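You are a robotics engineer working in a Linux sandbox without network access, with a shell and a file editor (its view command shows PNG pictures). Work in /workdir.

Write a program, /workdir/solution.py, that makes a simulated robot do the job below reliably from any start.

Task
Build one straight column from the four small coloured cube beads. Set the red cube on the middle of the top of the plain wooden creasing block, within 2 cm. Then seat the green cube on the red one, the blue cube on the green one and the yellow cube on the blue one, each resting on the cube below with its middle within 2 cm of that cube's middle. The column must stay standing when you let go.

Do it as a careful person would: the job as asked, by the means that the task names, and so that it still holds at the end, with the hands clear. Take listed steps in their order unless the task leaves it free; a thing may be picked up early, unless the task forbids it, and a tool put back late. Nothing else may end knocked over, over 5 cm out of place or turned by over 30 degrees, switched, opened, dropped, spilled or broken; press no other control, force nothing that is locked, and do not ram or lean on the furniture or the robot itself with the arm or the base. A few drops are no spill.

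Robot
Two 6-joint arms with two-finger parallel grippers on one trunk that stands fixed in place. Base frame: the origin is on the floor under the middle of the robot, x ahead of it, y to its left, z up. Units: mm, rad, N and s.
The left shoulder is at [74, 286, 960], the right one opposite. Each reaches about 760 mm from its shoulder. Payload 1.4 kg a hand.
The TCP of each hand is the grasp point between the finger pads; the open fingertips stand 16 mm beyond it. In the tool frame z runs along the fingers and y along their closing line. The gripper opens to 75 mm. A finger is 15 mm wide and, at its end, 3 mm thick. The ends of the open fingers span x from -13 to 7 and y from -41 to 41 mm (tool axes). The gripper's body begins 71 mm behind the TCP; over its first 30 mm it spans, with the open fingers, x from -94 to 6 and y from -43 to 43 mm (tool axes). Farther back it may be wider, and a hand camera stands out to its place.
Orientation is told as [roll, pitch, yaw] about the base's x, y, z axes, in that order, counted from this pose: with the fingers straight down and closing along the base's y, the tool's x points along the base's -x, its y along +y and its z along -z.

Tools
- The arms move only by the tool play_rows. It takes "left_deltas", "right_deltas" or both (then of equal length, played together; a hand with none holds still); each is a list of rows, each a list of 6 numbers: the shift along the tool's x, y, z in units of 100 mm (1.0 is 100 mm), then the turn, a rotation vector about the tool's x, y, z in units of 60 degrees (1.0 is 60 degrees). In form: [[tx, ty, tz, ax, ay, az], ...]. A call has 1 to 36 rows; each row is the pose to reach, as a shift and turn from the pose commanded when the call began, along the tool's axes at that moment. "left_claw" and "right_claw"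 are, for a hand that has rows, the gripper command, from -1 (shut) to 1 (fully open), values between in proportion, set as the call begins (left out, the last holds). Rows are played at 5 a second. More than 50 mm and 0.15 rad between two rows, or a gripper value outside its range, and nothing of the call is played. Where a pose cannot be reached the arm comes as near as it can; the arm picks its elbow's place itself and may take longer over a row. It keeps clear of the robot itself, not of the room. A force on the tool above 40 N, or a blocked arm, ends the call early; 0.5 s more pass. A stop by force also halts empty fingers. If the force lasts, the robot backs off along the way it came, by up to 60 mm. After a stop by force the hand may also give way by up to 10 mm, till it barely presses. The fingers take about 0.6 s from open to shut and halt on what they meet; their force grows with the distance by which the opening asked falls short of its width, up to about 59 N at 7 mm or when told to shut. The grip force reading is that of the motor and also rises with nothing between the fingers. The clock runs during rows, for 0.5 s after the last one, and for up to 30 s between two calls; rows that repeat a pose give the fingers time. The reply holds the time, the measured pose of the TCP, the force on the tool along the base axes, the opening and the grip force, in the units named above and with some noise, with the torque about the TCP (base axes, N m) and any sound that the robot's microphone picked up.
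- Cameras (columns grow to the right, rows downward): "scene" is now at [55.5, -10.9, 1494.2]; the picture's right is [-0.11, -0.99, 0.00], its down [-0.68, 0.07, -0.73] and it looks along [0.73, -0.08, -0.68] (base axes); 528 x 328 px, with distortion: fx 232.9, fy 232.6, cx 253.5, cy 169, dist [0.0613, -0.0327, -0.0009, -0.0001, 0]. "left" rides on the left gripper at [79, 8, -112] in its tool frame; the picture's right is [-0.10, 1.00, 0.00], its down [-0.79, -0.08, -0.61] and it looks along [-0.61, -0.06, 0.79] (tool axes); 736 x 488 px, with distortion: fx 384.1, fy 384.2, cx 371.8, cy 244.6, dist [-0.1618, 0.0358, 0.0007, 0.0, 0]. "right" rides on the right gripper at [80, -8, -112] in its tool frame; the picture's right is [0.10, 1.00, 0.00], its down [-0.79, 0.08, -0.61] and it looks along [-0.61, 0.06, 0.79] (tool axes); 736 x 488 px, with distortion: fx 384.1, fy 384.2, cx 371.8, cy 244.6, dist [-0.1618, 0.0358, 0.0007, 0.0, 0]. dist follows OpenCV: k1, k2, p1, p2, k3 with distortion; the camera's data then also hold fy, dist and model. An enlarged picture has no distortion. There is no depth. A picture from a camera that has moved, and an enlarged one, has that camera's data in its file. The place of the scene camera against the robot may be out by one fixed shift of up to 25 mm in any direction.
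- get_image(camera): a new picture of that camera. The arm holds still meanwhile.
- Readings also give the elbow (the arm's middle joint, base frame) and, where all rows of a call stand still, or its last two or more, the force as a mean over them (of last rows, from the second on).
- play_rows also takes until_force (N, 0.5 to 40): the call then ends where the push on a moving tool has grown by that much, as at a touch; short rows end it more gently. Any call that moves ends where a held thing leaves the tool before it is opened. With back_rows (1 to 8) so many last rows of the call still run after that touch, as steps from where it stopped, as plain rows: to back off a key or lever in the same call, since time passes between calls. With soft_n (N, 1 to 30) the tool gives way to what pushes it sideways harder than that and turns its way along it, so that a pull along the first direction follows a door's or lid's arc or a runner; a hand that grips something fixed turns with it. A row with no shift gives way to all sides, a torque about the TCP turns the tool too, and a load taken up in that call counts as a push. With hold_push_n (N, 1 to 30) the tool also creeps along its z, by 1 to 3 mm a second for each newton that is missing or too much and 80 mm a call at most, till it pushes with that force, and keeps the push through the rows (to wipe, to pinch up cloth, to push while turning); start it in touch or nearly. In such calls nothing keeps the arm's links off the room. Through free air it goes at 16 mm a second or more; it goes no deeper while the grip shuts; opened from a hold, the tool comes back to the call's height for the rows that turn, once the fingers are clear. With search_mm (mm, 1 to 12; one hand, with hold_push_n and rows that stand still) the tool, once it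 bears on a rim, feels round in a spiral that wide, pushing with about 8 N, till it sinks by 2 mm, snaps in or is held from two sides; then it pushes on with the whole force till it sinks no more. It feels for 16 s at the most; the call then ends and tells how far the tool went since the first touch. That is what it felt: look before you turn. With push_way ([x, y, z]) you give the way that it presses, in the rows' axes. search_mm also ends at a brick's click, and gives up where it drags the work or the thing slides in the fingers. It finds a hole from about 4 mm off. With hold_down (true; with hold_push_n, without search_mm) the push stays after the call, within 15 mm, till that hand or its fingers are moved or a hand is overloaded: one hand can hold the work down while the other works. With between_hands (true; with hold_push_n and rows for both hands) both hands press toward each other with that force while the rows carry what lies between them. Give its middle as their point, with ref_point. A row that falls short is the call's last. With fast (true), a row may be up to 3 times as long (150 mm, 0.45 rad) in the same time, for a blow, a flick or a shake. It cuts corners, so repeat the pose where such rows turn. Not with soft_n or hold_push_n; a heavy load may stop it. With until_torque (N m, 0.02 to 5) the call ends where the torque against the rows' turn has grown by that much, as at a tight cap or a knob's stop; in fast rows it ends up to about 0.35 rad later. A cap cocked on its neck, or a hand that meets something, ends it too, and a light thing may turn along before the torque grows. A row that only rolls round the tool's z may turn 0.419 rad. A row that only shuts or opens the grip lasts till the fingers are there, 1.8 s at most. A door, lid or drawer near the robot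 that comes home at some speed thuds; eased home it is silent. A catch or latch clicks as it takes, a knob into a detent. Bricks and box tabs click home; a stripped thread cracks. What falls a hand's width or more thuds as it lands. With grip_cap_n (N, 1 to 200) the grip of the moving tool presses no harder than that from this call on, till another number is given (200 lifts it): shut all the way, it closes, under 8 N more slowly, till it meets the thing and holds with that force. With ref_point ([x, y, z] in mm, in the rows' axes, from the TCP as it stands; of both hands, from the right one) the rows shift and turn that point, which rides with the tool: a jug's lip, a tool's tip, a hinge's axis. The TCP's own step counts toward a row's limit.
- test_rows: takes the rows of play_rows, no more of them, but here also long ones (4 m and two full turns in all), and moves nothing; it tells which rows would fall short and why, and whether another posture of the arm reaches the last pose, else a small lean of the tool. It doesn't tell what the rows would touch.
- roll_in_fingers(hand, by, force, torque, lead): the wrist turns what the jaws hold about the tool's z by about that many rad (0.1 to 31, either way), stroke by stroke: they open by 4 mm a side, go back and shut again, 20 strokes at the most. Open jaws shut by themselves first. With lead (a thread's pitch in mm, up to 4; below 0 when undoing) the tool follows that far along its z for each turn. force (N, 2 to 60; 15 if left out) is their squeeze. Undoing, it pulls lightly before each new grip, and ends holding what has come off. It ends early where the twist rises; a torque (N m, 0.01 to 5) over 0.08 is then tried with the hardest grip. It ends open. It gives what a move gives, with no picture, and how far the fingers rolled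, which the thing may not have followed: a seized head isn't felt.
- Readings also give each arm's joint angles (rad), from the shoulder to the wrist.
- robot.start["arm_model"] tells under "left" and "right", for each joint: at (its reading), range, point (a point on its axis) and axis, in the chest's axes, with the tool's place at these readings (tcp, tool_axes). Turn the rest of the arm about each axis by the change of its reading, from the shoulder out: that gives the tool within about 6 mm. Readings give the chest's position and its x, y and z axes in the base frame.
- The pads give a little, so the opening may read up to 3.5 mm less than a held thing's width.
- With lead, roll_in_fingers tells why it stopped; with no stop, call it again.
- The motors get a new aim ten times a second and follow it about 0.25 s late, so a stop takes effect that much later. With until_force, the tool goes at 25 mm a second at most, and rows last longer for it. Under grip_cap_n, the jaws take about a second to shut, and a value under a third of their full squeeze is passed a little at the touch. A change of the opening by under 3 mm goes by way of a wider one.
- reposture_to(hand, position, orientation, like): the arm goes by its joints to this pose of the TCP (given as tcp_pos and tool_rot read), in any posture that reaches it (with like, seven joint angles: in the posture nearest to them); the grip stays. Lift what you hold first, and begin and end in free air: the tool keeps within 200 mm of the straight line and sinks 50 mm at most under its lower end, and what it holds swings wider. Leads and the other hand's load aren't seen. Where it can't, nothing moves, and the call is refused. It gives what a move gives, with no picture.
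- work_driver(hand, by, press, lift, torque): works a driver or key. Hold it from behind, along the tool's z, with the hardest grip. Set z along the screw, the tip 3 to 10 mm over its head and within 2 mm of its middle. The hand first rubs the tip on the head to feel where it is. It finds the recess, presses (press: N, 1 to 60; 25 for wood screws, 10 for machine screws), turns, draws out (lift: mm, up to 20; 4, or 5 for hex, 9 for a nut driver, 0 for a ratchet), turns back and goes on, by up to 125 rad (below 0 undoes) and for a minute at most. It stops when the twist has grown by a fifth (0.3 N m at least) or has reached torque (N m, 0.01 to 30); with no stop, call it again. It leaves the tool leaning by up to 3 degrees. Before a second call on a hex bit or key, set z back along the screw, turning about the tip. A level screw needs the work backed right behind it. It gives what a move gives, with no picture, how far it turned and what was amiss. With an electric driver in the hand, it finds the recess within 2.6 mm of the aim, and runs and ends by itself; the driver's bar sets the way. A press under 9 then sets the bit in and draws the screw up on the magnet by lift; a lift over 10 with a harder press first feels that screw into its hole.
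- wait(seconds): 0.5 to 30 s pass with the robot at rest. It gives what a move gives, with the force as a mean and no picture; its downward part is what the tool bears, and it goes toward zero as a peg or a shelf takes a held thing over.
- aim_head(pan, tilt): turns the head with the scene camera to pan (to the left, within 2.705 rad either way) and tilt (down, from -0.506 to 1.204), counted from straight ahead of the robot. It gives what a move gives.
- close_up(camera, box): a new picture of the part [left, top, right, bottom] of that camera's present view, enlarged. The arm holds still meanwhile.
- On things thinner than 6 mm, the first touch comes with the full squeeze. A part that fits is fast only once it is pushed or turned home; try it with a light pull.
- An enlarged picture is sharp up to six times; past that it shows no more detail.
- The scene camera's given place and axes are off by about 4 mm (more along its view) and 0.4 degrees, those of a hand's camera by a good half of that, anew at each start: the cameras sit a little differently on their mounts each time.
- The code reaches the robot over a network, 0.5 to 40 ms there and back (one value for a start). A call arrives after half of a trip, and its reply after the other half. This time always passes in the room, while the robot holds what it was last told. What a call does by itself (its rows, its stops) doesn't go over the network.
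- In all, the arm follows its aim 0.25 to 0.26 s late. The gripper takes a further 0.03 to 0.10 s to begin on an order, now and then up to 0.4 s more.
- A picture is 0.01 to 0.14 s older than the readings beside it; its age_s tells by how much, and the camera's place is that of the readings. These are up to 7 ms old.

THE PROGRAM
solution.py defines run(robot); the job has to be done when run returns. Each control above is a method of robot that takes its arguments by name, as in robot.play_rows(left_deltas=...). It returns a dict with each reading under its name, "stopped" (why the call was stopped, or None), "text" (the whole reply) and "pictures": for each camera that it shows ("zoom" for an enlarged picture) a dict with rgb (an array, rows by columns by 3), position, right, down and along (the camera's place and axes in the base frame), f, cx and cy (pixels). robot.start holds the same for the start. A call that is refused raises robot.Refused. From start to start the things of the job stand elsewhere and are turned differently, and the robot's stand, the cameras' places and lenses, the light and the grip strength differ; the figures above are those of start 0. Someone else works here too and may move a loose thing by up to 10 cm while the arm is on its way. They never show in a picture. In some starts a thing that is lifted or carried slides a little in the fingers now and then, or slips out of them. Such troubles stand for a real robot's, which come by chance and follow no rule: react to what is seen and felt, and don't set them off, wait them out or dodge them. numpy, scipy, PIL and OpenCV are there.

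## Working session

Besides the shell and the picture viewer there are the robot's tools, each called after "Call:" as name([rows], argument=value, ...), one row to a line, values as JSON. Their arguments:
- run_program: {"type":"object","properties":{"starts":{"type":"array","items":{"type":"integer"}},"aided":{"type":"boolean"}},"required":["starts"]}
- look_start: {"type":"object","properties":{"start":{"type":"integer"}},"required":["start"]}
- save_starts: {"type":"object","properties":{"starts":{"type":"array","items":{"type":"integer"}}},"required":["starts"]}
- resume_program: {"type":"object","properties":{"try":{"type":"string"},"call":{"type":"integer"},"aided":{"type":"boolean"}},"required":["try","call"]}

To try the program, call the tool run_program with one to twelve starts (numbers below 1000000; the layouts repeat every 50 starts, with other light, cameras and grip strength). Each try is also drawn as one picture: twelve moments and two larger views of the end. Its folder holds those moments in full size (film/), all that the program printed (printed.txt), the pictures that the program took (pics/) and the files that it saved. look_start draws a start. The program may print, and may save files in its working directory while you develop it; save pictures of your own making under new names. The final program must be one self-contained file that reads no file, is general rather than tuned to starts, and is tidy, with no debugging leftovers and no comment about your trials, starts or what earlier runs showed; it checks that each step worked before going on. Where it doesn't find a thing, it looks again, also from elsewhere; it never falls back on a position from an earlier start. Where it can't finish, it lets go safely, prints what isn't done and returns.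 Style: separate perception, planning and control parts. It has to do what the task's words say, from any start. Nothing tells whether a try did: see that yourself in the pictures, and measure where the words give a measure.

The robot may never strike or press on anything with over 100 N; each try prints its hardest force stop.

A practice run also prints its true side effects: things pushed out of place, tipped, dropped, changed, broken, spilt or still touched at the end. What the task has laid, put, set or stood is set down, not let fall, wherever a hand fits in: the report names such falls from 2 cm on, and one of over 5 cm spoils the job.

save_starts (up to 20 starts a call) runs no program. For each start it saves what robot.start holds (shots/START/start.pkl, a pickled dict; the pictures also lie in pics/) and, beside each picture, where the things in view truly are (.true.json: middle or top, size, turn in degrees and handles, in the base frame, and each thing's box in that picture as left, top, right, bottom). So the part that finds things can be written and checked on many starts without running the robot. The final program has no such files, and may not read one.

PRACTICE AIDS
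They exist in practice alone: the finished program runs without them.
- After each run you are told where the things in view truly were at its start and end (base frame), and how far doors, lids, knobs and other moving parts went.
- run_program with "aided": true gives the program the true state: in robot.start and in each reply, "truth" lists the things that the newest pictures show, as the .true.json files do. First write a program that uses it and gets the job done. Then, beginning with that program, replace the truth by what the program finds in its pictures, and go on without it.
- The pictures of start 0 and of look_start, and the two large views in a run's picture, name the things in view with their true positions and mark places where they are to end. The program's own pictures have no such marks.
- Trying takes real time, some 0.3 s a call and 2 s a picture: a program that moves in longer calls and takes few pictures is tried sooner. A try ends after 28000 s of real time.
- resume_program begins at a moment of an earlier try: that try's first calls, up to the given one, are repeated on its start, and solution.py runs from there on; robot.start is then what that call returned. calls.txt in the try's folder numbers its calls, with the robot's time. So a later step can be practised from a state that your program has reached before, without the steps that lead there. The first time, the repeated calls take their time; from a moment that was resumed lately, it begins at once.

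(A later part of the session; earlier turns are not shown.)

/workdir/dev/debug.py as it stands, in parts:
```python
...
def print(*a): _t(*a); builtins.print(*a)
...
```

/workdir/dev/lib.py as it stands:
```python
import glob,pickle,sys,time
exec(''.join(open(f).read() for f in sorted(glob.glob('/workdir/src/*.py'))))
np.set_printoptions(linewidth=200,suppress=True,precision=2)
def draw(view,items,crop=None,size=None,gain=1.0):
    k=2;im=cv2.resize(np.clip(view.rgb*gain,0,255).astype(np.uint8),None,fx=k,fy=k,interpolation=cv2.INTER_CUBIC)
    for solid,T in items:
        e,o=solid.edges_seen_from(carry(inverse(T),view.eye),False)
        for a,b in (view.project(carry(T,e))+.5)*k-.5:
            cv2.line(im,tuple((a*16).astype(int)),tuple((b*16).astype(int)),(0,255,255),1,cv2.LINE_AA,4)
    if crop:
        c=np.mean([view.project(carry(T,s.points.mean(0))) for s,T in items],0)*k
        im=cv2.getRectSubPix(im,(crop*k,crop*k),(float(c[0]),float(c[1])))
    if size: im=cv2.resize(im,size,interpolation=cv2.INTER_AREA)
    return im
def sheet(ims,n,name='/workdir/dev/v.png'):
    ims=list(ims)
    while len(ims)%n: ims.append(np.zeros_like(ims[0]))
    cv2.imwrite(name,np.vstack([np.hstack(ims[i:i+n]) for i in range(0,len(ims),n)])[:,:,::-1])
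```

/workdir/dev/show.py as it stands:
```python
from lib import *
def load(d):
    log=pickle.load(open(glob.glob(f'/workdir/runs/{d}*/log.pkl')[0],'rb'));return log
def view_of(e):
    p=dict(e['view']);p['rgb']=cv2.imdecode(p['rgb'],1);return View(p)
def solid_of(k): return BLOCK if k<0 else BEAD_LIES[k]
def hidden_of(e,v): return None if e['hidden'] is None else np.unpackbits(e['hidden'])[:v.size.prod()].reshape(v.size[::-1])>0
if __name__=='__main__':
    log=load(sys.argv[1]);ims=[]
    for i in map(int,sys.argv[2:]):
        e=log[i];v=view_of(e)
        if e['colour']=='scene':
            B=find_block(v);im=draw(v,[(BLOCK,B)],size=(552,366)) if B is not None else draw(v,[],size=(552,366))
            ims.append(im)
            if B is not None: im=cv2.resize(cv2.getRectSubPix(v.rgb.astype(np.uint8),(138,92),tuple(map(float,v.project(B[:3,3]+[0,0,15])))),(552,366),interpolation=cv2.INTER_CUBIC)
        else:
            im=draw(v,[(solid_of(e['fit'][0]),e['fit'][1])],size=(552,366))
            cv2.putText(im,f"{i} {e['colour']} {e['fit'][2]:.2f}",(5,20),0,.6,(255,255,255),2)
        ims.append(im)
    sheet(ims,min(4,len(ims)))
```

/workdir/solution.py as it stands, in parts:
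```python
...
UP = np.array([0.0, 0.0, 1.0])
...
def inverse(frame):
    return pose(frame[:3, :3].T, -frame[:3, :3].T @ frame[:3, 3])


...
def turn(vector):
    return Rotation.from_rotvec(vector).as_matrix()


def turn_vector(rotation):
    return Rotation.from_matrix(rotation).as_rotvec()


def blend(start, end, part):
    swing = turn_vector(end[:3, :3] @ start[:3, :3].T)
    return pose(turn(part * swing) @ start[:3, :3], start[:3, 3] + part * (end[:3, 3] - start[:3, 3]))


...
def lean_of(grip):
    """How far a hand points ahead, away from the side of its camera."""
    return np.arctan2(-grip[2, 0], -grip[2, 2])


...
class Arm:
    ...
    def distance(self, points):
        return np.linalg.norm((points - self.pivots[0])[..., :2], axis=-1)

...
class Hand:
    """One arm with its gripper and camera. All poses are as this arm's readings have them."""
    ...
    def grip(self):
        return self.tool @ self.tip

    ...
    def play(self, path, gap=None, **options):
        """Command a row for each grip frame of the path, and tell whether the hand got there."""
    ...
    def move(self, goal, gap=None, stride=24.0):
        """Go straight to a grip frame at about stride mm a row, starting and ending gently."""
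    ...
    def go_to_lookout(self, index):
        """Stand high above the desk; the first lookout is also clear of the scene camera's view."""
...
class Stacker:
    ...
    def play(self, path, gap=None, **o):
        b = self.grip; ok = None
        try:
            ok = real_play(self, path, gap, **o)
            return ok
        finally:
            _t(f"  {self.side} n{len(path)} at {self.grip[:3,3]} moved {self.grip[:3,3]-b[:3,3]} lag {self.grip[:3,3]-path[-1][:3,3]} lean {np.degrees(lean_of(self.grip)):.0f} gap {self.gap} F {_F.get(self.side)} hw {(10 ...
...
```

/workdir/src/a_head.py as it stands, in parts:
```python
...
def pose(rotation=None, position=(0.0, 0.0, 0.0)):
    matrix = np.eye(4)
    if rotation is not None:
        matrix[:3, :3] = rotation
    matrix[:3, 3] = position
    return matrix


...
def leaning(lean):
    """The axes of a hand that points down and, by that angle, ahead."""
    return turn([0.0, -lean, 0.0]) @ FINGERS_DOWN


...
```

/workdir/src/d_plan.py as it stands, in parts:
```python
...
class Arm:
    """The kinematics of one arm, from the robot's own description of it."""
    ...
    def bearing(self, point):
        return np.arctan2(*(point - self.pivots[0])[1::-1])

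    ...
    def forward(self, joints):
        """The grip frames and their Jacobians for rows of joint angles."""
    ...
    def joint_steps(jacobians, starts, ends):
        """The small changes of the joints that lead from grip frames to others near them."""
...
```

Call:
run_program(starts=[0,14,22,33])

```text
start 0: the program ran to its end; ended at 271 s after 255 calls; force stops 11, the hardest at 40 N; side effects: none; picture: runs/014_start0/film.png
truly, at the start (base frame, mm): bead middle [416.0, -156.0, 746.0], turned -24.0 degrees; creasing block middle [464.0, -261.0, 752.0], turned 138.0 degrees; bead middle [673.0, -86.0, 746.0], turned -69.0 degrees; bead middle [550.0, -220.0, 746.0], turned 102.0 degrees; bead middle [715.0, -163.0, 746.0], turned -126.0 degrees; rubber stamp middle [570.0, 1.0, 777.0], turned -82.0 degrees
truly, at the end (base frame, mm): bead middle [462.0, -265.0, 770.0], turned -35.0 degrees; creasing block middle [464.0, -261.0, 752.0], turned 138.0 degrees; bead middle [461.0, -265.0, 782.0], turned -124.0 degrees; rubber stamp middle [570.0, 1.0, 777.0], turned -82.0 degrees; paste tub lid middle [792.0, -165.0, 743.0], turned -90.0 degrees; paste tub middle [770.0, -80.0, 755.0], turned -90.0 degrees; glue stick middle [815.0, -240.0, 785.0], turned -80.0 degrees; sticker tin lid middle [795.0, -322.0, 868.0], turned -80.0 degrees; sticker tin middle [795.0, -322.0, 800.0], turned -80.0 degrees; ink pad middle [704.0, 40.0, 746.0], turned -90.0 degrees; folded note middle [471.0, 530.0, 744.0]; ink pad lid middle [779.0, 40.0, 743.0], turned to 178.0 degrees (shut 0.0, open 178.0); top desk pedestal drawer middle [528.0, -50.0, 522.0], slid to 0.0 (shut 0.0, open 325.0); used-up tape core middle [805.0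, 130.0, 749.0], turned -90.0 degrees; pencil middle [729.0, 389.0, 827.0], turned -89.0 degrees; colored pencil middle [729.0, 373.0, 827.0], turned -91.0 degrees
truly, parts that move: top desk pedestal drawer slides from 0 (shut) to 325 (open) mm: 0 at the start, 0 to 0 on the way, 0 at the end; ink pad lid turns from 0 (shut) to 178 (open) degrees: 178 at the start, 178 to 178 on the way, 178 at the end; middle desk pedestal drawer slides from 0 (shut) to 325 (open) mm: 0 at the start, 0 to 0 on the way, 0 at the end
Looking again, as the right arm fell short of its goal.
Looking again, as the right arm was stopped: stopped in row 5 (right hand): the force on the tool passed its limit at 40 N (the readings are from after the stop); the commanded pose is now the measured one.
Looking again, as the right arm was stopped: stopped in row 4 (right hand): the force on the tool passed its limit at 40 N (the readings are from after the stop); the commanded pose is now the measured one.
Looking again, as the right arm was stopped: stopped in row 3 (right hand): the force on the tool passed its limit at 40 N (the readings are from after the stop); the commanded pose is now the measured one.
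Looking again, as the right arm was stopped: stopped in row 3 (right hand): the force on the tool passed its limit at 40 N (the readings are from after the stop); the commanded pose is now the measured one.
Looking again, as the right arm was stopped: stopped in row 3 (right hand): the force on the tool passed its limit at 40 N (the readings are from after the stop); the commanded pose is now the measured one.
Looking again, as the right arm was stopped: stopped in row 3 (right hand): the force on the tool passed its limit at 40 N (the readings are from after the stop); the commanded pose is now the measured one.
Looking again, as the right arm was stopped: stopped in row 3 (right hand): the force on the tool passed its limit at 40 N (the readings are from after the stop); the commanded pose is now the measured one.
Looking again, as the right arm was stopped: stopped in row 4 (right hand): the force on the tool passed its limit at 40 N (the readings are from after the stop); the commanded pose is now the measured one.
Looking again, as the right arm was stopped: stopped in row 3 (right hand): the force on the tool passed its limit at 40 N (the readings are from after the stop); the commanded pose is now the measured one.
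Looking again, as the right arm was stopped: stopped in row 3 (right hand): the force on the tool passed its limit at 40 N (the readings are from after the stop); the commanded pose is now the measured one.
Looking again, as the right arm was stopped: stopped in row 3 (right hand): the force on the tool passed its limit at 40 N (the readings are from after the stop); the commanded pose is now the measured one.
Not done: the column lacks yellow

start 14: the program ran to its end; ended at 250 s after 260 calls; force stops 0; side effects: none; picture: runs/014_start14/film.png
truly, at the start (base frame, mm): bead middle [480.0, 114.0, 746.0], turned -78.0 degrees; creasing block middle [537.0, -221.0, 752.0], turned -169.0 degrees; bead middle [691.0, -61.0, 746.0], turned -25.0 degrees; bead middle [416.0, -203.0, 746.0], turned 60.0 degrees; bead middle [535.0, -43.0, 746.0], turned -118.0 degrees; folded note middle [471.0, 530.0, 744.0]; rubber stamp middle [570.0, 18.0, 777.0], turned -82.0 degrees
truly, at the end (base frame, mm): bead middle [537.0, -226.0, 770.0], turned -79.0 degrees; creasing block middle [537.0, -221.0, 752.0], turned -169.0 degrees; bead middle [536.0, -226.0, 782.0], turned -81.0 degrees; bead middle [538.0, -225.0, 794.0], turned 9.0 degrees; bead middle [538.0, -225.0, 806.0], turned -171.0 degrees; folded note middle [471.0, 530.0, 744.0]; pencil middle [729.0, 389.0, 827.0], turned -89.0 degrees; colored pencil middle [729.0, 373.0, 827.0], turned -91.0 degrees; colored pencil middle [729.0, 381.0, 826.0], turned -90.0 degrees; pencil pot middle [711.0, 381.0, 788.0], turned -90.0 degrees
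truly, parts that move: ink pad lid turns from 0 (shut) to 178 (open) degrees: 178 at the start, 178 to 178 on the way, 178 at the end; top desk pedestal drawer slides from 0 (shut) to 325 (open) mm: 0 at the start, 0 to 0 on the way, 0 at the end
The column of four beads stands on the block.

start 22: the program ran to its end; ended at 446 s after 460 calls; force stops 0; side effects: none; picture: runs/014_start22/film.png
truly, at the start (base frame, mm): bead middle [484.0, 154.0, 746.0], turned -156.0 degrees; creasing block middle [516.0, -68.0, 752.0], turned 111.0 degrees; bead middle [691.0, -27.0, 746.0], turned 179.0 degrees; bead middle [461.0, -208.0, 746.0], turned 168.0 degrees; bead middle [707.0, -67.0, 746.0], turned 167.0 degrees; folded note middle [471.0, 580.0, 744.0]; rubber stamp middle [570.0, 88.0, 777.0], turned -82.0 degrees; sticker tin lid middle [795.0, -272.0, 868.0], turned -80.0 degrees; sticker tin middle [795.0, -272.0, 800.0], turned -80.0 degrees; glue stick cap middle [815.0, -190.0, 822.0], turned -80.0 degrees; glue stick middle [815.0, -190.0, 785.0], turned -80.0 degrees; paste tub lid middle [792.0, -115.0, 743.0], turned -90.0 degrees
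truly, at the end (base frame, mm): bead middle [516.0, -68.0, 770.0], turned -159.0 degrees; creasing block middle [516.0, -68.0, 752.0], turned 111.0 degrees; bead middle [516.0, -68.0, 782.0], turned -159.0 degrees; bead middle [517.0, -68.0, 794.0], turned -159.0 degrees; bead middle [516.0, -70.0, 806.0], turned 93.0 degrees; rubber stamp middle [570.0, 88.0, 777.0], turned -82.0 degrees; ink pad middle [704.0, 90.0, 746.0], turned -90.0 degrees; paste tub middle [770.0, -30.0, 755.0], turned -90.0 degrees; paste tub lid middle [792.0, -115.0, 743.0], turned -90.0 degrees; glue stick cap middle [815.0, -190.0, 822.0], turned -80.0 degrees; top desk pedestal drawer middle [528.0, 0.0, 522.0], slid to 0.0 (shut 0.0, open 325.0); ink pad lid middle [779.0, 90.0, 743.0], turned to 178.0 degrees (shut 0.0, open 178.0); folded note middle [471.0, 580.0, 744.0]; glue stick middle [815.0, -190.0, 785.0], turned -80.0 degrees; sticker tin lid middle [795.0, -272.0, 868.0], turned -80.0 degrees; sticker tin middle [795.0, -272.0, 800.0], turned -80.0 degrees
truly, parts that move: ink pad lid turns from 0 (shut) to 178 (open) degrees: 178 at the start, 178 to 178 on the way, 178 at the end; top desk pedestal drawer slides from 0 (shut) to 325 (open) mm: 0 at the start, 0 to 0 on the way, 0 at the end
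Looking again, as the right arm fell short of its goal.
Looking again, as the right arm fell short of its goal.
Looking again, as the right arm fell short of its goal.
Looking again, as the right arm fell short of its goal.
Looking again, as the green bead is not in the fingers.
Looking again, as the right arm fell short of its goal.
Looking again, as the right arm fell short of its goal.
Looking again, as the right arm fell short of its goal.
Looking again, as the yellow bead is not in the fingers.
Looking again, as the right arm fell short of its goal.
Looking again, as the right arm fell short of its goal.
Looking again, as the right arm fell short of its goal.
Not done: the column lacks

start 33: the program ran to its end; ended at 304 s after 318 calls; force stops 0; side effects: none; picture: runs/014_start33/film.png
truly, at the start (base frame, mm): bead middle [406.0, -194.0, 746.0], turned 19.0 degrees; creasing block middle [395.0, -59.0, 752.0], turned 111.0 degrees; bead middle [595.0, -40.0, 746.0], turned -179.0 degrees; bead middle [378.0, -143.0, 746.0], turned -33.0 degrees; bead middle [561.0, -359.0, 746.0], turned 141.0 degrees; rubber stamp middle [470.0, -33.0, 777.0], turned -82.0 degrees; sticker tin lid middle [695.0, -322.0, 868.0], turned -80.0 degrees; sticker tin middle [695.0, -322.0, 800.0], turned -80.0 degrees; ink pad middle [604.0, 40.0, 746.0], turned -90.0 degrees; glue stick cap middle [715.0, -240.0, 822.0], turned -80.0 degrees; glue stick middle [715.0, -240.0, 785.0], turned -80.0 degrees
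truly, at the end (base frame, mm): bead middle [393.0, -60.0, 770.0], turned 21.0 degrees; creasing block middle [395.0, -59.0, 752.0], turned 111.0 degrees; bead middle [394.0, -59.0, 782.0], turned 111.0 degrees; bead middle [394.0, -62.0, 794.0], turned -70.0 degrees; bead middle [393.0, -60.0, 806.0], turned -160.0 degrees; folded note middle [371.0, 530.0, 744.0]; pencil middle [629.0, 389.0, 827.0], turned -89.0 degrees; colored pencil middle [629.0, 373.0, 827.0], turned -91.0 degrees; colored pencil middle [629.0, 381.0, 826.0], turned -90.0 degrees; pencil pot middle [611.0, 381.0, 788.0], turned -90.0 degrees; eraser middle [613.0, 337.0, 749.0], turned -34.0 degrees; tape spool middle [633.0, 289.0, 784.0], turned -20.0 degrees; tape roll middle [629.0, 290.0, 783.0], turned -20.0 degrees; sticker tin lid middle [695.0, -322.0, 868.0], turned -80.0 degrees; pen cap middle [596.0, 259.0, 745.0], turned -158.0 degrees; tape dispenser middle [632.0, 288.0, 768.0], turned -20.0 degrees
truly, parts that move: top desk pedestal drawer slides from 0 (shut) to 325 (open) mm: 0 at the start, 0 to 0 on the way, 0 at the end; ink pad lid turns from 0 (shut) to 178 (open) degrees: 178 at the start, 178 to 178 on the way, 178 at the end
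Looking again, as the right arm was stopped: stopped in row 1 (right hand): the held thing left the tool; the commanded pose is now the measured one.
The column of four beads stands on the block.
```

```bash
cd /workdir && python3 dev/sum.py 014 | cut -c1-420; n=$(grep -n "fell short" runs/014_start0/trace.txt | head -1 | cut -d: -f1); sed -n "$((n-22)),$((n+12))p" runs/014_start0/trace.txt | grep -v "^    fit" | cut -c1-190
```

```text
== 014_start0
   red d/r c1.4 r399 l24 sw-44 sk-0 off[-4, 15, 1] | pick 5 [-0.7 -0.2 1. ] | pick 1 [ 5.1 -2.8 30.3] | seat 4 [-1. -0.1 0.6]->[-0.8 -0.4 0.1] 
   green d/r c1.6 r660 l49 sw3 sk-0 off[-10, 8, 12] | pick 11 [ 0.3 -0.5 -0.2] | pick 1 [ 7.1 0.6 36.1] | seat 7 [-0. -0.6 1. ]->[-0.7 -0.7 0.6] 
   blue d/r c1.1 r507 l24 sw6 sk-0 off[-8, 6, 2] | pick 5 [-1.2 0.5 0.1] | pick 1 [ 4.2 3.7 33.3] | seat 4 [-0.5 -0.7 0.7]->[ 0.2 -0.4 0.4] 
   blue d/r c1.5 r408 l23 sw-36 sk-0 off[-13, 5, 2] | pick 5 [-0.1 0.3 1.1] | pick 1 [ 6.5 -4.6 32.9] | seat 5 [-0.7 -0.1 0.3]->[-0.8 -0.2 0.2] 
   SHORT | SHORT | !Looking again, as the right arm fell short of its goal. | !STOPPED call 245 stopped in row 5 (right hand): the force on the tool passed its limit at 40 N (the readings a | SHORT | !Looking again, as the right arm was stopped: stopped in row 5 (right hand): the force on the tool passed its l | !STOPPED call 246 stopped in row 4 (right hand): the force on the tool passed its limit at 40 N (the readi
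== 014_start14
   red d/r c1.2 r593 l35 sw-32 sk-0 off[2, 10, 2] | pick 5 [ 0.1 -1.2 1. ] | pick 1 [-4.8 0.6 33.3] | seat 4 [-0.3 -0.8 0.9]->[-1.2 -0.7 0.3] 
   green d/r c5.4 r679 l51 sw7 sk-37 off[-1, 13, 1] | pick 4 [-0.2 1. -0.5] | seat 5 [-1. 0.5 0. ]->[-0.7 0.4 0. ] 
   blue d/r c1.0 r370 l21 sw45 sk0 off[2, 15, -2] | pick 1 [-3.9 -1.9 48.4] | pick 7 [-1.8 0.3 0.8] | pick 1 [-0.5 -0.6 37.9] | seat 6 [ 1.2 -0. 0. ]->[ 2.1 0. -1. ] 
   yellow d/r c1.1 r544 l31 sw34 sk0 off[1, 15, 0] | pick 8 [-1.3 -0.2 -2.4] | pick 10 [0. 1.1 7.3] | seat 4 [-0.6 0.3 0.5]->[-0.5 0.6 0.5] 
== 014_start22
   red d/r c1.2 r631 l43 sw-24 sk-0 off[-4, 13, 10] | pick 1 [ 4.9 0.7 49. ] | pick 4 [ 0.7 -0.6 0.8] | seat 26 [-1.4 0.2 0.2]->[1.8 0.5 0.3] 
   green d/r c8.8 r695 l51 sw19 sk45 off[-7, 12, 7] | pick 1 [-0.6 0.4 48.3] | pick 5 [-0.6 -0.1 31.1] | SHORT | SHORT | (8 steps) !Looking again, as the right arm fell short of its goal. | SHORT | SHORT | !Looking again, as the right arm fell short of its goal. | SHORT | SHORT | !Looking again, as the right arm fell short of its goal. | SHORT | SHORT | !Looking again, as the right arm fell short of its goal. | SHORT
   green d/r c8.9 r695 l51 sw19 sk45 off[-7, 12, 8] | pick 1 [-0.1 -1.1 49.7] | pick 2 [-0.6 -1.1 0.9] | !Looking again, as the green bead is not in the fingers. | SHORT | SHORT | !Looking again, as the right arm fell short of its goal. | SHORT | SHORT | !Looking again, as the right arm fell short of its goal. | SHORT | SHORT | !Looking again, as the right arm fell short of its goal. | SHORT 
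   green d/r c6.7 r686 l51 sw20 sk45 off[-7, 14, 4] | pick 7 [1.2 0.1 0.3] | SHORT | seat 5 [-1.2 -0.5 0.4]->[-1.4 -0.5 0.4] 
   blue d/r c0.7 r417 l22 sw-24 sk-0 off[-2, 9, -1] | pick 1 [-0.8 -3.2 43.9] | pick 7 [ 0. -0.7 0.9] | seat 24 [-0.3 0.8 1.2]->[-0.4 0.7 1.4] 
   yellow d/r c6.3 r695 l51 sw18 sk-38 off[-7, 11, 7] | pick 5 [-1.4 0.8 -2.1] | !Looking again, as the yellow bead is not in the fingers. | SHORT | SHORT | !Looking again, as the right arm fell short of its goal. | SHORT | SHORT | !Looking again, as the right arm fell short of its goal. | SHORT | SHORT | !Looking again, as the right arm fell short of its goal. 
   yellow d/r c3.3 r678 l51 sw14 sk-23 off[-8, 12, 4] | SHORT | pick 8 [-1.8 0.4 -2.1] | seat 5 [-0.8 -0.1 -0. ]->[-1.6 -0.4 0.4] | !Not done: the column lacks  #219y.53
== 014_start33
   red d/r c0.6 r371 l23 sw3 sk-0 off[-6, -13, 0] | pick 5 [ 0. 0.4 -0.2] | seat 5 [-0.1 0.1 0.7]->[0.4 0.1 0.7] 
   green d/r c15.6 r607 l52 sw34 sk-30 off[-8, -8, 6] | (8 steps) !STOPPED call 82 stopped in row 1 (right hand): the held thing left the tool; the commanded pose is now the mea | SHORT | !Looking again, as the right arm was stopped: stopped in row 1 (right hand): the held thing left the tool; the  
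   green d/r c0.9 r473 l22 sw36 sk-0 off[-10, 0, 2] | pick 5 [-0.1 0.4 0.5] | pick 1 [ 1.7 -0.8 34. ] | seat 15 [-0.8 0.3 1.3]->[-0.1 0.5 0.8] 
   blue d/r c0.8 r366 l21 sw31 sk-0 off[-5, -9, 0] | pick 5 [-0.5 0.6 0.7] | pick 1 [-0.1 -0.6 32.3] | seat 5 [-1.5 -0.3 0.2]->[-1.6 -0.4 0.5] 
   yellow d/r c0.8 r511 l24 sw-32 sk-0 off[-11, -22, 1] | pick 6 [-0.1 0.8 0.1] | seat 10 [0.2 1.4 0.5]->[1.7 0.7 0.3] 
  > error [-1.   0.2  1.6] rot [ 0.2  0.  -0.3]
  right n3 at [ 460.6 -264.5  792.2] moved [ 0.5  0.4 -1.5] lag [ 1.3 -1.5  5.6] lean 23 gap 11.4 F [-2. -2.  2.] hw [ 4 10  6  7] ld [ 1 10  3 -6] 
  > error [-0.7 -0.1  0.3] rot [-0.1 -0.1 -0.4]
  right n3 at [ 460.9 -264.4  791.8] moved [ 0.6  0.1 -0.6] lag [ 1.6 -1.3  6.4] lean 23 gap 11.4 F [-3. -2.  4.] hw [ 4 11  6  7] ld [ 1 11  5 -7] 
  right n4 at [ 462.  -264.3  792.1] moved [1.1 0.1 0.3] lag [ 2.7 -1.2  6.7] lean 23 gap 30.3 F [-1. -1.  3.] hw [ 4 11  6  7] ld [ 1 11  3 -7] 
  right n4 at [ 455.4 -265.3  819.7] moved [-6.6 -1.  27.7] lag [-3.9 -2.2 -7.3] lean 21 gap 30.3 F [-1. -1. -2.] hw [ 4 18  4  5] ld [  3 -18  -4   5] 
seated blue [-0.8 -0.2  0.2]
  right n6 at [ 456.9 -264.2  912.1] moved [ 1.7  1.2 92.7] lag [-2.4 -1.1 -7.9] lean 21 gap 30.3 F [ 1. -0. -3.] hw [ 5 11  6  5] ld [  1 -11  -6   5] 
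  right n19 at [ 338.9 -399.3  984.1] moved [-118.  -135.1   71.9] lag [-1.1  0.7 -0.9] lean 25 gap 30.3 F [-1.  2. -3.] hw [ 5 11  6  5] ld [ -5 -11   6   5] 
call 236 t 246.0
SURVEY#114 block [ 475.9 -267.9] -42 column 3 [array([ 479.1, -273. ])] loose {'yellow': [736.0, -168.0, 746.0]}
plan yellow fetch right cost 5.5 radial 689 lean 50 swing -13 skew 30 ()
plan yellow direct right cost 5.9 radial 689 lean 50 swing -13 skew 30 ()
  right n22 at [ 737.8 -170.3  887.2] moved [398.9 229.  -96.9] lag [ 1.  -2.2 17.2] lean 52 gap 30.3 F [-5. -3.  2.] hw [ 5 11  6  5] ld [ 5 11 -6 -5] 
  right n5 at [ 719.7 -174.1  774.4] moved [ -18.    -3.8 -112.8] lag [-17.   -6.  -33.6] lean 46 gap 30.3 F [17.  4. -4.] hw [ 5 11  6  5] ld [ 3 11  6 -5] SHORT
  right n4 at [ 746.3 -166.1  846.1] moved [26.6  8.  71.6] lag [ 9.6  2.  38.1] lean 54 gap 30.3 F [-12.  -4.  -0.] hw [5 6 4 5] ld [ 4 -6 -4 -5] SHORT
Looking again, as the right arm fell short of its goal.
STOPPED call 245 stopped in row 5 (right hand): the force on the tool passed its limit at 40 N (the readings are from after the stop); the commanded pose is now the measured one
  right n6 at [ 720.3 -174.7  826.6] moved [-26.1  -8.6 -19.4] lag [-26.1  -8.6 -93.4] lean 46 gap 30.3 F [-8. -2. -7.] hw [ 5 11  6  5] ld [ 5 11 -6  5] SHORT
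Looking again, as the right arm was stopped: stopped in row 5 (right hand): the force on the tool passed its limit at 40 N (the readings are from after the stop); the commanded pose is now t
STOPPED call 246 stopped in row 4 (right hand): the force on the tool passed its limit at 40 N (the readings are from after the stop); the commanded pose is now the measured one
  right n6 at [ 704.1 -176.3  841.6] moved [-16.2  -1.7  14.9] lag [-16.2  -1.7 -78.4] lean 43 gap 30.3 F [-6. -2. -5.] hw [ 5 11  6  5] ld [  2 -11  -6   5] SHORT
Looking again, as the right arm was stopped: stopped in row 4 (right hand): the force on the tool passed its limit at 40 N (the readings are from after the stop); the commanded pose is now t
STOPPED call 247 stopped in row 3 (right hand): the force on the tool passed its limit at 40 N (the readings are from after the stop); the commanded pose is now the measured one
  right n6 at [ 698.3 -179.5  860.6] moved [-5.8 -3.1 19. ] lag [ -5.8  -3.1 -59.4] lean 42 gap 30.3 F [ 7.  2. -2.] hw [ 5 11  6  5] ld [  5 -11  -6   5] SHORT
Looking again, as the right arm was stopped: stopped in row 3 (right hand): the force on the tool passed its limit at 40 N (the readings are from after the stop); the commanded pose is now t
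STOPPED call 248 stopped in row 3 (right hand): the force on the tool passed its limit at 40 N (the readings are from after the stop); the commanded pose is now the measured one
  right n5 at [ 685.6 -180.4  848.4] moved [-12.8  -0.9 -12.2] lag [-12.8  -0.9 -71.6] lean 39 gap 30.3 F [ 9.  3. -1.] hw [ 5 11  6  5] ld [  2 -11   6   5] SHORT
Looking again, as the right arm was stopped: stopped in row 3 (right hand): the force on the tool passed its limit at 40 N (the readings are from after the stop); the commanded pose is now t
```

View /workdir/runs/014_start0/film.png

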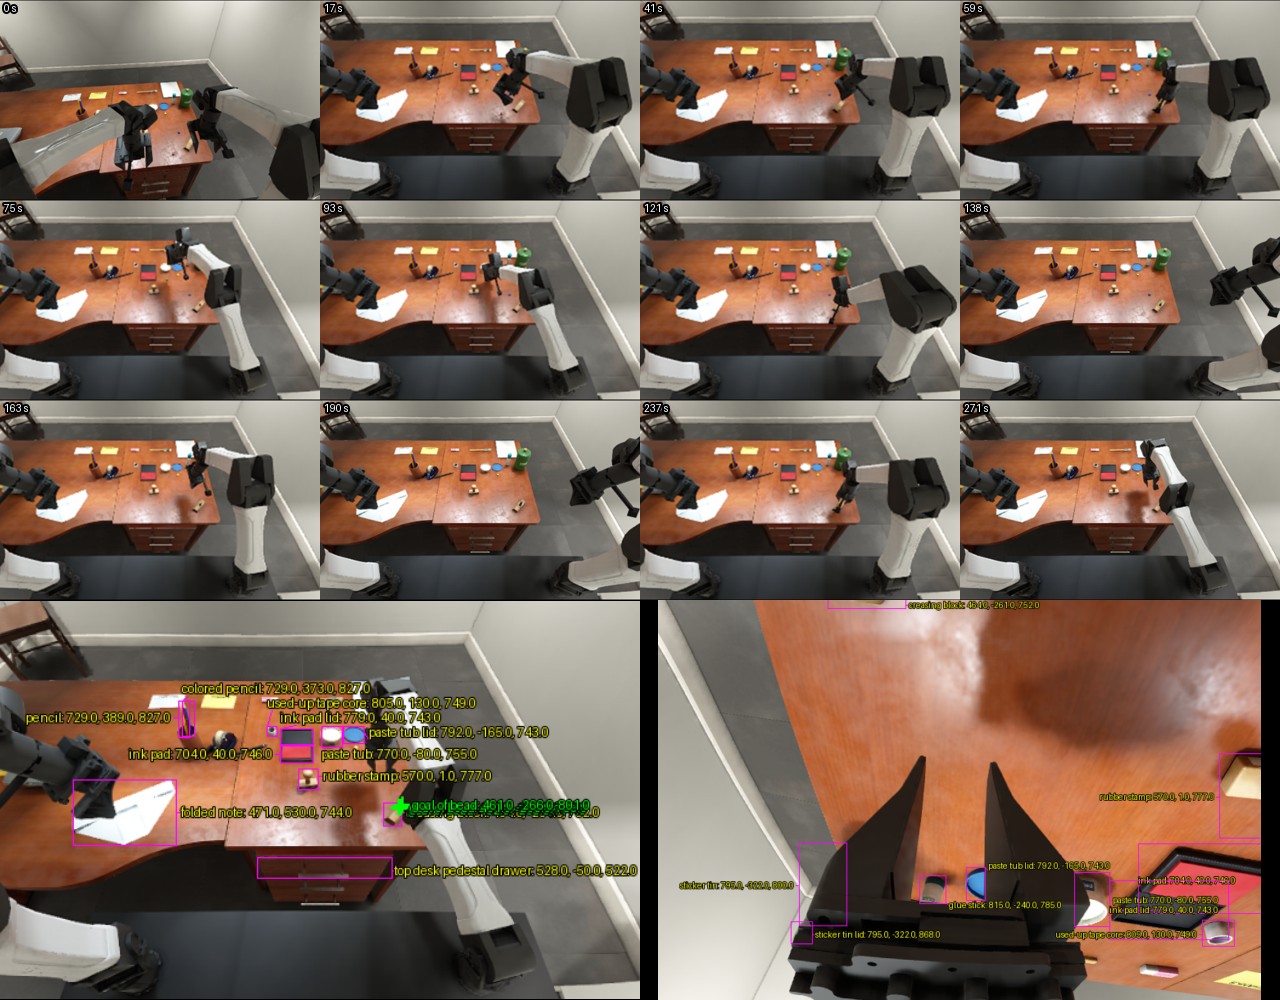

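```bash
cd /workdir && cat > dev/t12.py <<'E'
from lib import *
st=pickle.load(open('/workdir/shots/0/start.pkl','rb'))
a=Arm(st,'right');print(a.pivots.round(),a.zero)
def ik(grips):
    joints = np.tile([0.0, 0.8, 1.2, 0.6, 1.57, 0.0], (len(grips), 1))
    joints[:, 0] = [a.bearing(g[:3, 3]) for g in grips]
    for _ in range(60):
        f,J=a.forward(joints);step,err=a.joint_steps(J,f,grips)
        step *= 0.3 / np.maximum(np.abs(step).max(axis=1, keepdims=True), 0.3)
        joints=np.clip(joints+step,a.limits[0]+.0,a.limits[1]-.0)
    return joints,np.linalg.norm(err,axis=1)
R=[620,640,660,680,690,700,710,720,740]
print('      ',R)
for lean in (44,50,56,65):
  for z in (745,790,830,880,930):
    G=np.array([pose(leaning(np.radians(lean)),[a.pivots[0][0]+r,a.pivots[0][1],z]) for r in R])
    j,e=ik(G);print(lean,z,' '.join(f"{x:5.2f}" if y<1 else '  -  ' for x,y in zip(j[:,2],e)))
E
python3 dev/t12.py; n=$(grep -n "fell short" runs/014_start22/trace.txt | head -1 | cut -d: -f1); sed -n "$((n-34)),$((n+12))p" runs/014_start22/trace.txt | grep -v "^    fit" | cut -c1-150 | cut -d'h' -f1,2; grep SURVEY runs/014_start0/trace.txt
```

```text
[[  60. -300.  919.]
 [  80. -296.  960.]
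 [ 106. -292. 1223.]
 [ 353. -245. 1203.]
 [ 392. -238. 1130.]
 [ 354. -245. 1094.]] [0.18 0.1  1.79 1.25 1.56 0.19]
       [620, 640, 660, 680, 690, 700, 710, 720, 740]
44 745  1.20  1.02  0.77   -     -     -     -     -     -  
44 790  1.18  0.99  0.74   -     -     -     -     -     -  
44 830  1.13  0.93  0.64   -     -     -     -     -     -  
44 880  1.01  0.78  0.25   -     -     -     -     -     -  
44 930  0.81  0.43   -     -     -     -     -     -     -  
50 745  1.37  1.22  1.04  0.80  0.64  0.31   -     -     -  
50 790  1.36  1.21  1.03  0.79  0.62  0.24   -     -     -  
50 830  1.33  1.17  0.98  0.73  0.52   -     -     -     -  
50 880  1.24  1.07  0.86  0.53   -     -     -     -     -  
50 930  1.10  0.91  0.63   -     -     -     -     -     -  
56 745  1.50  1.37  1.21  1.03  0.92  0.80  0.63  0.24   -  
56 790  1.51  1.37  1.22  1.04  0.93  0.81  0.64  0.33   -  
56 830  1.49  1.35  1.19  1.01  0.90  0.77  0.59   -     -  
56 880  1.42  1.28  1.12  0.92  0.79  0.63  0.26   -     -  
56 930  1.32  1.16  0.98  0.74  0.56   -     -     -     -  
65 745  1.65  1.52  1.39  1.24  1.16  1.07  0.96  0.85  0.48
65 790  1.67  1.55  1.42  1.27  1.19  1.10  1.00  0.89  0.57
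65 830  1.67  1.55  1.42  1.27  1.19  1.10  1.00  0.89  0.57
65 880  1.64  1.51  1.38  1.23  1.14  1.05  0.95  0.82  0.42
65 930  1.56  1.43  1.29  1.13  1.04  0.94  0.82  0.67   -  
  right n3 at [688.1 -16.7 747.3] moved [-1.  -0.2 -3. ] lag [-17.5 -14.2  -3.7] lean 48 gap 30.4 F [ 1. -0. -1.] 
  > error [-8.4 -4.1 -1.8] rot [-1.3  2.5  1.3]
  right n9 at [695.8 -13.7 781. ] moved [ 8.1  3.5 33.8] lag [-18.1 -14.7  -8.2] lean 51 gap 30.7 F [-0. -1. -2.] 
  > error [-0.6 -0.1 31.1] rot [-0.1 -0.   0.3]
  right n7 at [698.9 -12.6 766.1] moved [  3.8   1.5 -14.6] lag [-16.1 -13.4   6.8] lean 51 gap 30.7 F [-2. -1.  2.] 
  > error [ 2.8  1.1 17.7] rot [ 0.1 -0.7  0. ]
  right n6 at [701.9 -11.4 769.6] moved [3.7 1.5 3.7] lag [-18.2 -14.8  -9.6] lean 52 gap 30.7 F [ 1.  0. -3.] 
  > error [ 5.2  2.4 18.9] rot [ 0.5 -1.4  0.1]
  right n4 at [701.3 -11.6 775.3] moved [ 0.1 -0.1  5.6] lag [-13.7 -12.7   5.2] lean 52 gap 30.7 F [-4. -2.  3.] 
  > error [ 3.9  2.2 23.9] rot [ 0.5 -1.1 -0.1]
  right n6 at [695.7 -13.8 752.7] moved [ -4.3  -2.1 -21.6] lag [-13.9 -11.9   3.4] lean 51 gap 30.7 F [-0.  0. -1.] 
  > error [-1.8  1.4  3.8] rot [-0.1  0.6  0.6]
  right n3 at [694.2 -15.2 747.5] moved [-0.9 -0.8 -5.2] lag [-17.2 -11.7   0.5] lean 50 gap 30.7 F [ 2.  0. -1.] 
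  > error [-3.1  1.  -1.9] rot [-0.2  1.   0.6]
  right n4 at [692.2 -16.4 747.8] moved [-1.7 -1.   0.8] lag [-17.8 -12.6  -7.2] lean 50 gap 30.7 F [ 1.  1. -2.] 
  > error [-5.   0.4 -1.8] rot [-0.4  1.6  0.9]
  right n4 at [691.2 -16.5 754.5] moved [-0.4  0.1  7.1] lag [-18.4 -12.8  -9.3] lean 50 gap 30.7 F [ 1.  1. -2.] 
  > error [-6.7 -0.4  5.1] rot [-0.4  1.8  1. ]
  right n6 at [690.5 -17.  753.7] moved [-0.  -0.2 -0.7] lag [-19.9  -8.   12.4] lean 50 gap 30.7 F [ 2.  2. -1.] 
  > error [-6.6 -0.5  4.4] rot [-0.5  1.9  1.2]
  right n4 at [692.1 -16.  761.5] moved [2.3 1.3 8. ] lag [-21.2  -5.7  28.7] lean 50 gap 30.7 F [ 1.  0. -0.] 
  right n9 at [694.7 -15.3 767.7] moved [2.7 0.7 6.2] lag [-18.5  -5.1  34.9] lean 50 gap 30.7 F [-0.  1.  1.] 
Looking again, as the rig
  right n9 at [683.7 -19.6 766.9] moved [-11.   -4.2  -0.8] lag [ -11.    -4.2 -153.1] lean 47 gap 30.7 F [ 0.  1. -3.] 
  right n9 at [690.1 -17.7 818.9] moved [ 6.4  1.9 52. ] lag [  -4.6   -2.3 -101.1] lean 50 gap 30.7 F [ 0.  1. -3.] 
Looking again, as the rig
  right n7 at [686.4 -19.  827.8] moved [-3.8 -1.4  8.9] lag [ -3.8  -1.4 -92.2] lean 50 gap 30.7 F [-1. -0. -2.] 
  right n6 at [685.9 -19.4 835.8] moved [-0.5 -0.4  8. ] lag [ -4.2  -1.8 -84.2] lean 50 gap 30.7 F [ 1.  1. -2.] 
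Looking again, as the rig
  right n6 at [687.3 -18.9 857.6] moved [ 1.5  0.5 21.8] lag [  1.5   0.5 -62.4] lean 51 gap 30.7 F [ 0. -0. -1.] 
  right n5 at [683.8 -20.4 859.8] moved [-3.5 -1.5  2.1] lag [ -2.1  -1.  -60.2] lean 50 gap 30.7 F [-5. -2. -3.] 
Looking again, as the rig
  right n5 at [685.7 -19.7 887.8] moved [ 1.9  0.7 28. ] lag [  1.9   0.7 -32.2] lean 52 gap 30.7 F [1. 1. 0.] 
  right n24 at [ 338.7 -400.3  941.9] moved [-347.  -380.6   54.1] lag [ -1.3  -0.3 -43.1] lean 26 gap 30.7 F [ 1. -0. -1.] 
  right n4 at [ 339.1 -400.1  983.9] moved [ 0.3  0.2 42. ] lag [-0.9 -0.1 -1.1] lean 26 gap 30.7 F [-0. -0. -2.] 
SURVEY#0 block [ 478.8 -270.3] -42 column 0 [] loose {'red': [432.0, -161.0, 746.0], 'green': [693.0, -90.0, 746.0], 'blue': [569.0, -226.0, 746.0], 'yellow': [736.0, -168.0, 746.0]}
SURVEY#25 block [ 478.7 -270.2] -42 column 1 [array([ 478.8, -271.5])] loose {'green': [693.0, -90.0, 746.0], 'blue': [569.0, -226.0, 746.0], 'yellow': [736.0, -168.0, 746.0]}
SURVEY#62 block [ 478.7 -270.3] -42 column 2 [array([ 479.6, -272.7])] loose {'blue': [569.0, -226.0, 746.0], 'yellow': [736.0, -168.0, 746.0]}
SURVEY#87 block [ 468.1 -261.1] -42 column 2 [array([ 475.6, -269.9])] loose {'blue': [479.0, -273.0, 794.0], 'yellow': [736.0, -168.0, 746.0]}
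SURVEY#114 block [ 475.9 -267.9] -42 column 3 [array([ 479.1, -273. ])] loose {'yellow': [736.0, -168.0, 746.0]}
```

```bash
cd /workdir && grep -B7 "is not in the fingers" runs/014_start22/trace.txt | cut -c1-130 | cut -d'F' -f1; grep -B12 "STOPPED" runs/014_start33/trace.txt | cut -c1-130| cut -d'F' -f1; python3 - <<'E'
import json,glob,numpy as np
R=[]
for f in glob.glob('/workdir/shots/*/pics/*scene*.true.json'):
    t=json.load(open(f))
    for e in (t if isinstance(t,list) else t['things']):
        if e['name']=='bead':
            c=np.array(e['centre']);k=int(c[1]>0)*2-1;r=np.hypot(c[0]-60,c[1]-300*k);b=np.degrees(np.arctan2(c[1]-300*k,c[0]-60))
            R.append((round(r),f.split('/')[3],c[:2].tolist(),round((e['yaw']-b+45)%90-45)))
print(sorted(R,reverse=True)[:12])
E
cat > dev/x2.py <<'E'


def run(robot):
    np.set_printoptions(linewidth=200, suppress=True, precision=1)
    h = Hand(robot, 'right'); a = h.arm
    h.go_to_lookout(0)
    def at(r, z, lean, b=0.1): return pose(turn(b * UP) @ leaning(np.radians(lean)), [a.pivots[0][0] + r * np.cos(b), a.pivots[0][1] + r * np.sin(b), z])
    last = {}
    real = robot.play_rows
    class R:
        def play_rows(self, **k):
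            last['r'] = real(**k); return last['r']
    h.robot = R()
    def go(g, n):
        parts = np.linspace(0, 1, n + 1)[1:]
        h.play([blend(h.aim, g, p) for p in parts] + [g])
        t = [l for l in last['r']['text'].split('\n') if not l.startswith(('left', 'right', 'chest', 'head', 'time'))]
        print(f"r {a.distance(g[:3,3]):.0f} z {g[2,3]:.0f} got r {a.distance(h.grip[:3,3]):.1f} z {h.grip[2,3]:.1f} lean {np.degrees(lean_of(h.grip)):.1f} j {h.joints[1:4].round(3).tolist()} F {last['r']['right_contact_force']} t {last['r']['time_s']}", t[:2] if len(str(t)) > 60 else '')
    h.move(at(640, 850, 52)); go(at(660, 810, 52), 8)
    steps = [inverse(h.command) @ at(r, 810, 52) @ inverse(h.tip) for r in range(680, 724, 3)]
    print(robot.test_rows(right_deltas=[np.r_[s[:3, 3] / 100, turn_vector(s[:3, :3]) * 3 / np.pi].tolist() for s in steps])['text'][:900])
    for r in (680, 690, 695, 699, 702, 705, 708, 711): go(at(r, 810, 52), 4)
    for r in (705, 699): go(at(r, 810, 52), 4)
    for z in (800, 790, 800, 810): go(at(699, z, 52), 4)
    go(at(660, 830, 52), 10)
E
cat src/*.py dev/x2.py > solution.py
```

```text
    fit#90 green k0 sup 0.86 at [695.4 -14.8 751.5] d [-0.5  4.4  0.3] tilt [-1.9  0.8] drot [ 0.   0.  -0.2] f2171
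  > error [ 1.7 -1.2 22.1] rot [ 0.1 -0.5  0.5]
  right n4 at [694.8 -14.5 750.4] moved [ -2.    0.9 -20.3] lag [-9.5 -8.5 -0.9] lean 51 gap 30.7 
    fit#91 green k0 sup 0.81 at [694.2 -14.2 752.2] d [-1.2  0.6  0.7] tilt [-2.3  0.5] drot [ 0.3 -0.4 -0.5] f2243
  > error [-0.6 -1.1  0.9] rot [-0.4  0.5  0.6]
  right n7 at [697.7 -13.  759.2] moved [3.8 1.9 9.2] lag [-6.5 -7.   7.9] lean 51 gap 0.1 
  right n4 at [692.9 -14.8 779.5] moved [-4.8 -1.8 20.3] lag [-11.3  -8.8  -9.7] lean 50 gap 0.1 
Looking again, as the green bead is not in the fingers.
--
    fit#191 yellow k0 sup 0.89 at [710.2 -55.4 751.2] d [0.9 0.7 0.3] tilt [-2.   0.8] drot [-0.   0.1 -0.1] f2246
  > error [ 0.2 -1.7  9.6] rot [0.2 0.2 0.3]
  right n3 at [709.9 -56.  747.2] moved [ -2.   -0.7 -10.7] lag [ -6.8 -11.7  15.8] lean 50 gap 30.3 
    fit#192 yellow k0 sup 0.87 at [709.6 -55.2 752. ] d [-0.6  0.2  0.8] tilt [-2.2  0.8] drot [ 0.  -0.2 -0.4] f2251
  > error [-1.4  0.8 -2.1] rot [0.7 0.6 0.7]
  right n7 at [712.2 -54.2 749. ] moved [3.3 1.9 2.1] lag [-4.6 -9.8 17.6] lean 51 gap 0.1 
  right n4 at [705.4 -56.6 783.1] moved [-6.8 -2.5 34.1] lag [-11.4 -12.3   4.1] lean 50 gap 0.1 
Looking again, as the yellow bead is not in the fingers.
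  right n4 at [595.5 -29.3 758. ] moved [-1.4  0.3  8.6] lag [-1.5 -1.3 -9.5] lean 51 gap 29.9 
    fit#32 green k0 sup 0.90 at [599.7 -28.1 753.4] d [ 0.3 -0.2  0.1] tilt [-3.5  0.4] drot [-0.2  0.1  0.3] f2227
  > error [-2.5  4.5  7.5] rot [ 1.2  0.1 -0. ]
  right n5 at [602.4 -26.  760.3] moved [7.2 4.2 2.7] lag [ 1.6 -1.2  6.8] lean 51 gap 29.9 
    fit#33 green k0 sup 0.89 at [598.8 -27.5 752.1] d [-0.9  0.6 -1.3] tilt [-3.4  0.3] drot [ 0.1  0.1 -0.1] f2249
  > error [ 0.2 -3.5 10.9] rot [ 0.6 -0.   0.1]
  right n4 at [601.2 -24.7 755.3] moved [-0.8  2.  -4.9] lag [ 5.5  0.9 11.5] lean 51 gap 29.9 
    fit#34 green k0 sup 0.91 at [598.6 -27.5 751.9] d [-0.2  0.  -0.2] tilt [-3.4  0.2] drot [ 0.1 -0.   0.1] f2260
  > error [ 1.2 -2.2  6.1] rot [ 0.4 -0.1  0.1]
  right n3 at [597.5 -26.1 749.1] moved [-3.3 -0.3 -6. ] lag [3.7 0.8 9. ] lean 51 gap 29.9 
    fit#35 green k0 sup 0.92 at [598.3 -27.2 752.2] d [-0.3  0.3  0.3] tilt [-3.5  0.1] drot [ 0.2 -0.1 -0.2] f2269
  > error [ 0.1  1.7 -0.4] rot [0.7 0.1 0.3]
STOPPED call 82 stopped in row 1 (right hand): the held thing left the tool; the commanded pose is now the measured one
[(688, '22', [707.0, -67.0], -33), (688, '22', [691.0, -27.0], -24), (675, '14', [691.0, -61.0], 44), (669, '0', [715.0, -163.0], 42), (652, '7', [646.0, -15.0], 33), (649, '0', [673.0, -86.0], 2), (631, '5', [691.0, -292.0], 23), (625, '26', [616.0, 15.0], 16), (609, '9', [640.0, -114.0], -5), (605, '38', [658.0, -206.0], -38), (603, '35', [596.0, -24.0], 5), (595, '33', [595.0, -40.0], -25)]
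```

Call:
resume_program(try="runs/014_start22", call=0)

```text
refused: call: 1 to 460 in that try
```

Call:
resume_program(try="runs/014_start22", call=1)

```text
start 22: the program crashed; ended at 3 s after 0 calls; force stops 0; side effects: none; picture: runs/015_start22/film.png
truly, at the start (base frame, mm): bead middle [484.0, 154.0, 746.0], turned -156.0 degrees; creasing block middle [516.0, -68.0, 752.0], turned 111.0 degrees; bead middle [691.0, -27.0, 746.0], turned 179.0 degrees; bead middle [461.0, -208.0, 746.0], turned 168.0 degrees; bead middle [707.0, -67.0, 746.0], turned 167.0 degrees; folded note middle [471.0, 580.0, 744.0]; rubber stamp middle [570.0, 88.0, 777.0], turned -82.0 degrees; sticker tin lid middle [795.0, -272.0, 868.0], turned -80.0 degrees; sticker tin middle [795.0, -272.0, 800.0], turned -80.0 degrees; glue stick cap middle [815.0, -190.0, 822.0], turned -80.0 degrees; glue stick middle [815.0, -190.0, 785.0], turned -80.0 degrees; paste tub lid middle [792.0, -115.0, 743.0], turned -90.0 degrees
truly, at the end (base frame, mm): bead middle [484.0, 154.0, 746.0], turned -156.0 degrees; creasing block middle [516.0, -68.0, 752.0], turned 111.0 degrees; bead middle [691.0, -27.0, 746.0], turned 179.0 degrees; bead middle [461.0, -208.0, 746.0], turned 168.0 degrees; bead middle [707.0, -67.0, 746.0], turned 167.0 degrees; folded note middle [471.0, 580.0, 744.0]; rubber stamp middle [570.0, 88.0, 777.0], turned -82.0 degrees; sticker tin lid middle [795.0, -272.0, 868.0], turned -80.0 degrees; sticker tin middle [795.0, -272.0, 800.0], turned -80.0 degrees; colored pencil middle [729.0, 423.0, 827.0], turned -91.0 degrees; colored pencil middle [729.0, 431.0, 826.0], turned -90.0 degrees; pencil middle [729.0,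 439.0, 827.0], turned -89.0 degrees; glue stick cap middle [815.0, -190.0, 822.0], turned -80.0 degrees; pencil pot middle [711.0, 431.0, 788.0], turned -90.0 degrees; glue stick middle [815.0, -190.0, 785.0], turned -80.0 degrees; paste tub lid middle [792.0, -115.0, 743.0], turned -90.0 degrees
Traceback (most recent call last):
  File "solution.py", line 1157, in run
    h = Hand(robot, 'right'); a = h.arm
  File "solution.py", line 785, in __init__
    self.lens = robot.start["pictures"][side]
                ~~~~~~~~~~~~~~~~~~~~~~~^^^^^^
KeyError: 'right'
```

```bash
cd /workdir && rm -f dev/v.png; python3 dev/show.py 014_start22 91 192; mv dev/v.png dev/a.png; python3 dev/show.py 014_start33 35 36;  python3 -c "
import cv2,numpy as np
a=cv2.imread('dev/a.png');b=cv2.imread('dev/v.png');cv2.imwrite('dev/v.png',np.hstack([a,b]))"
```

```text
(no output)
```

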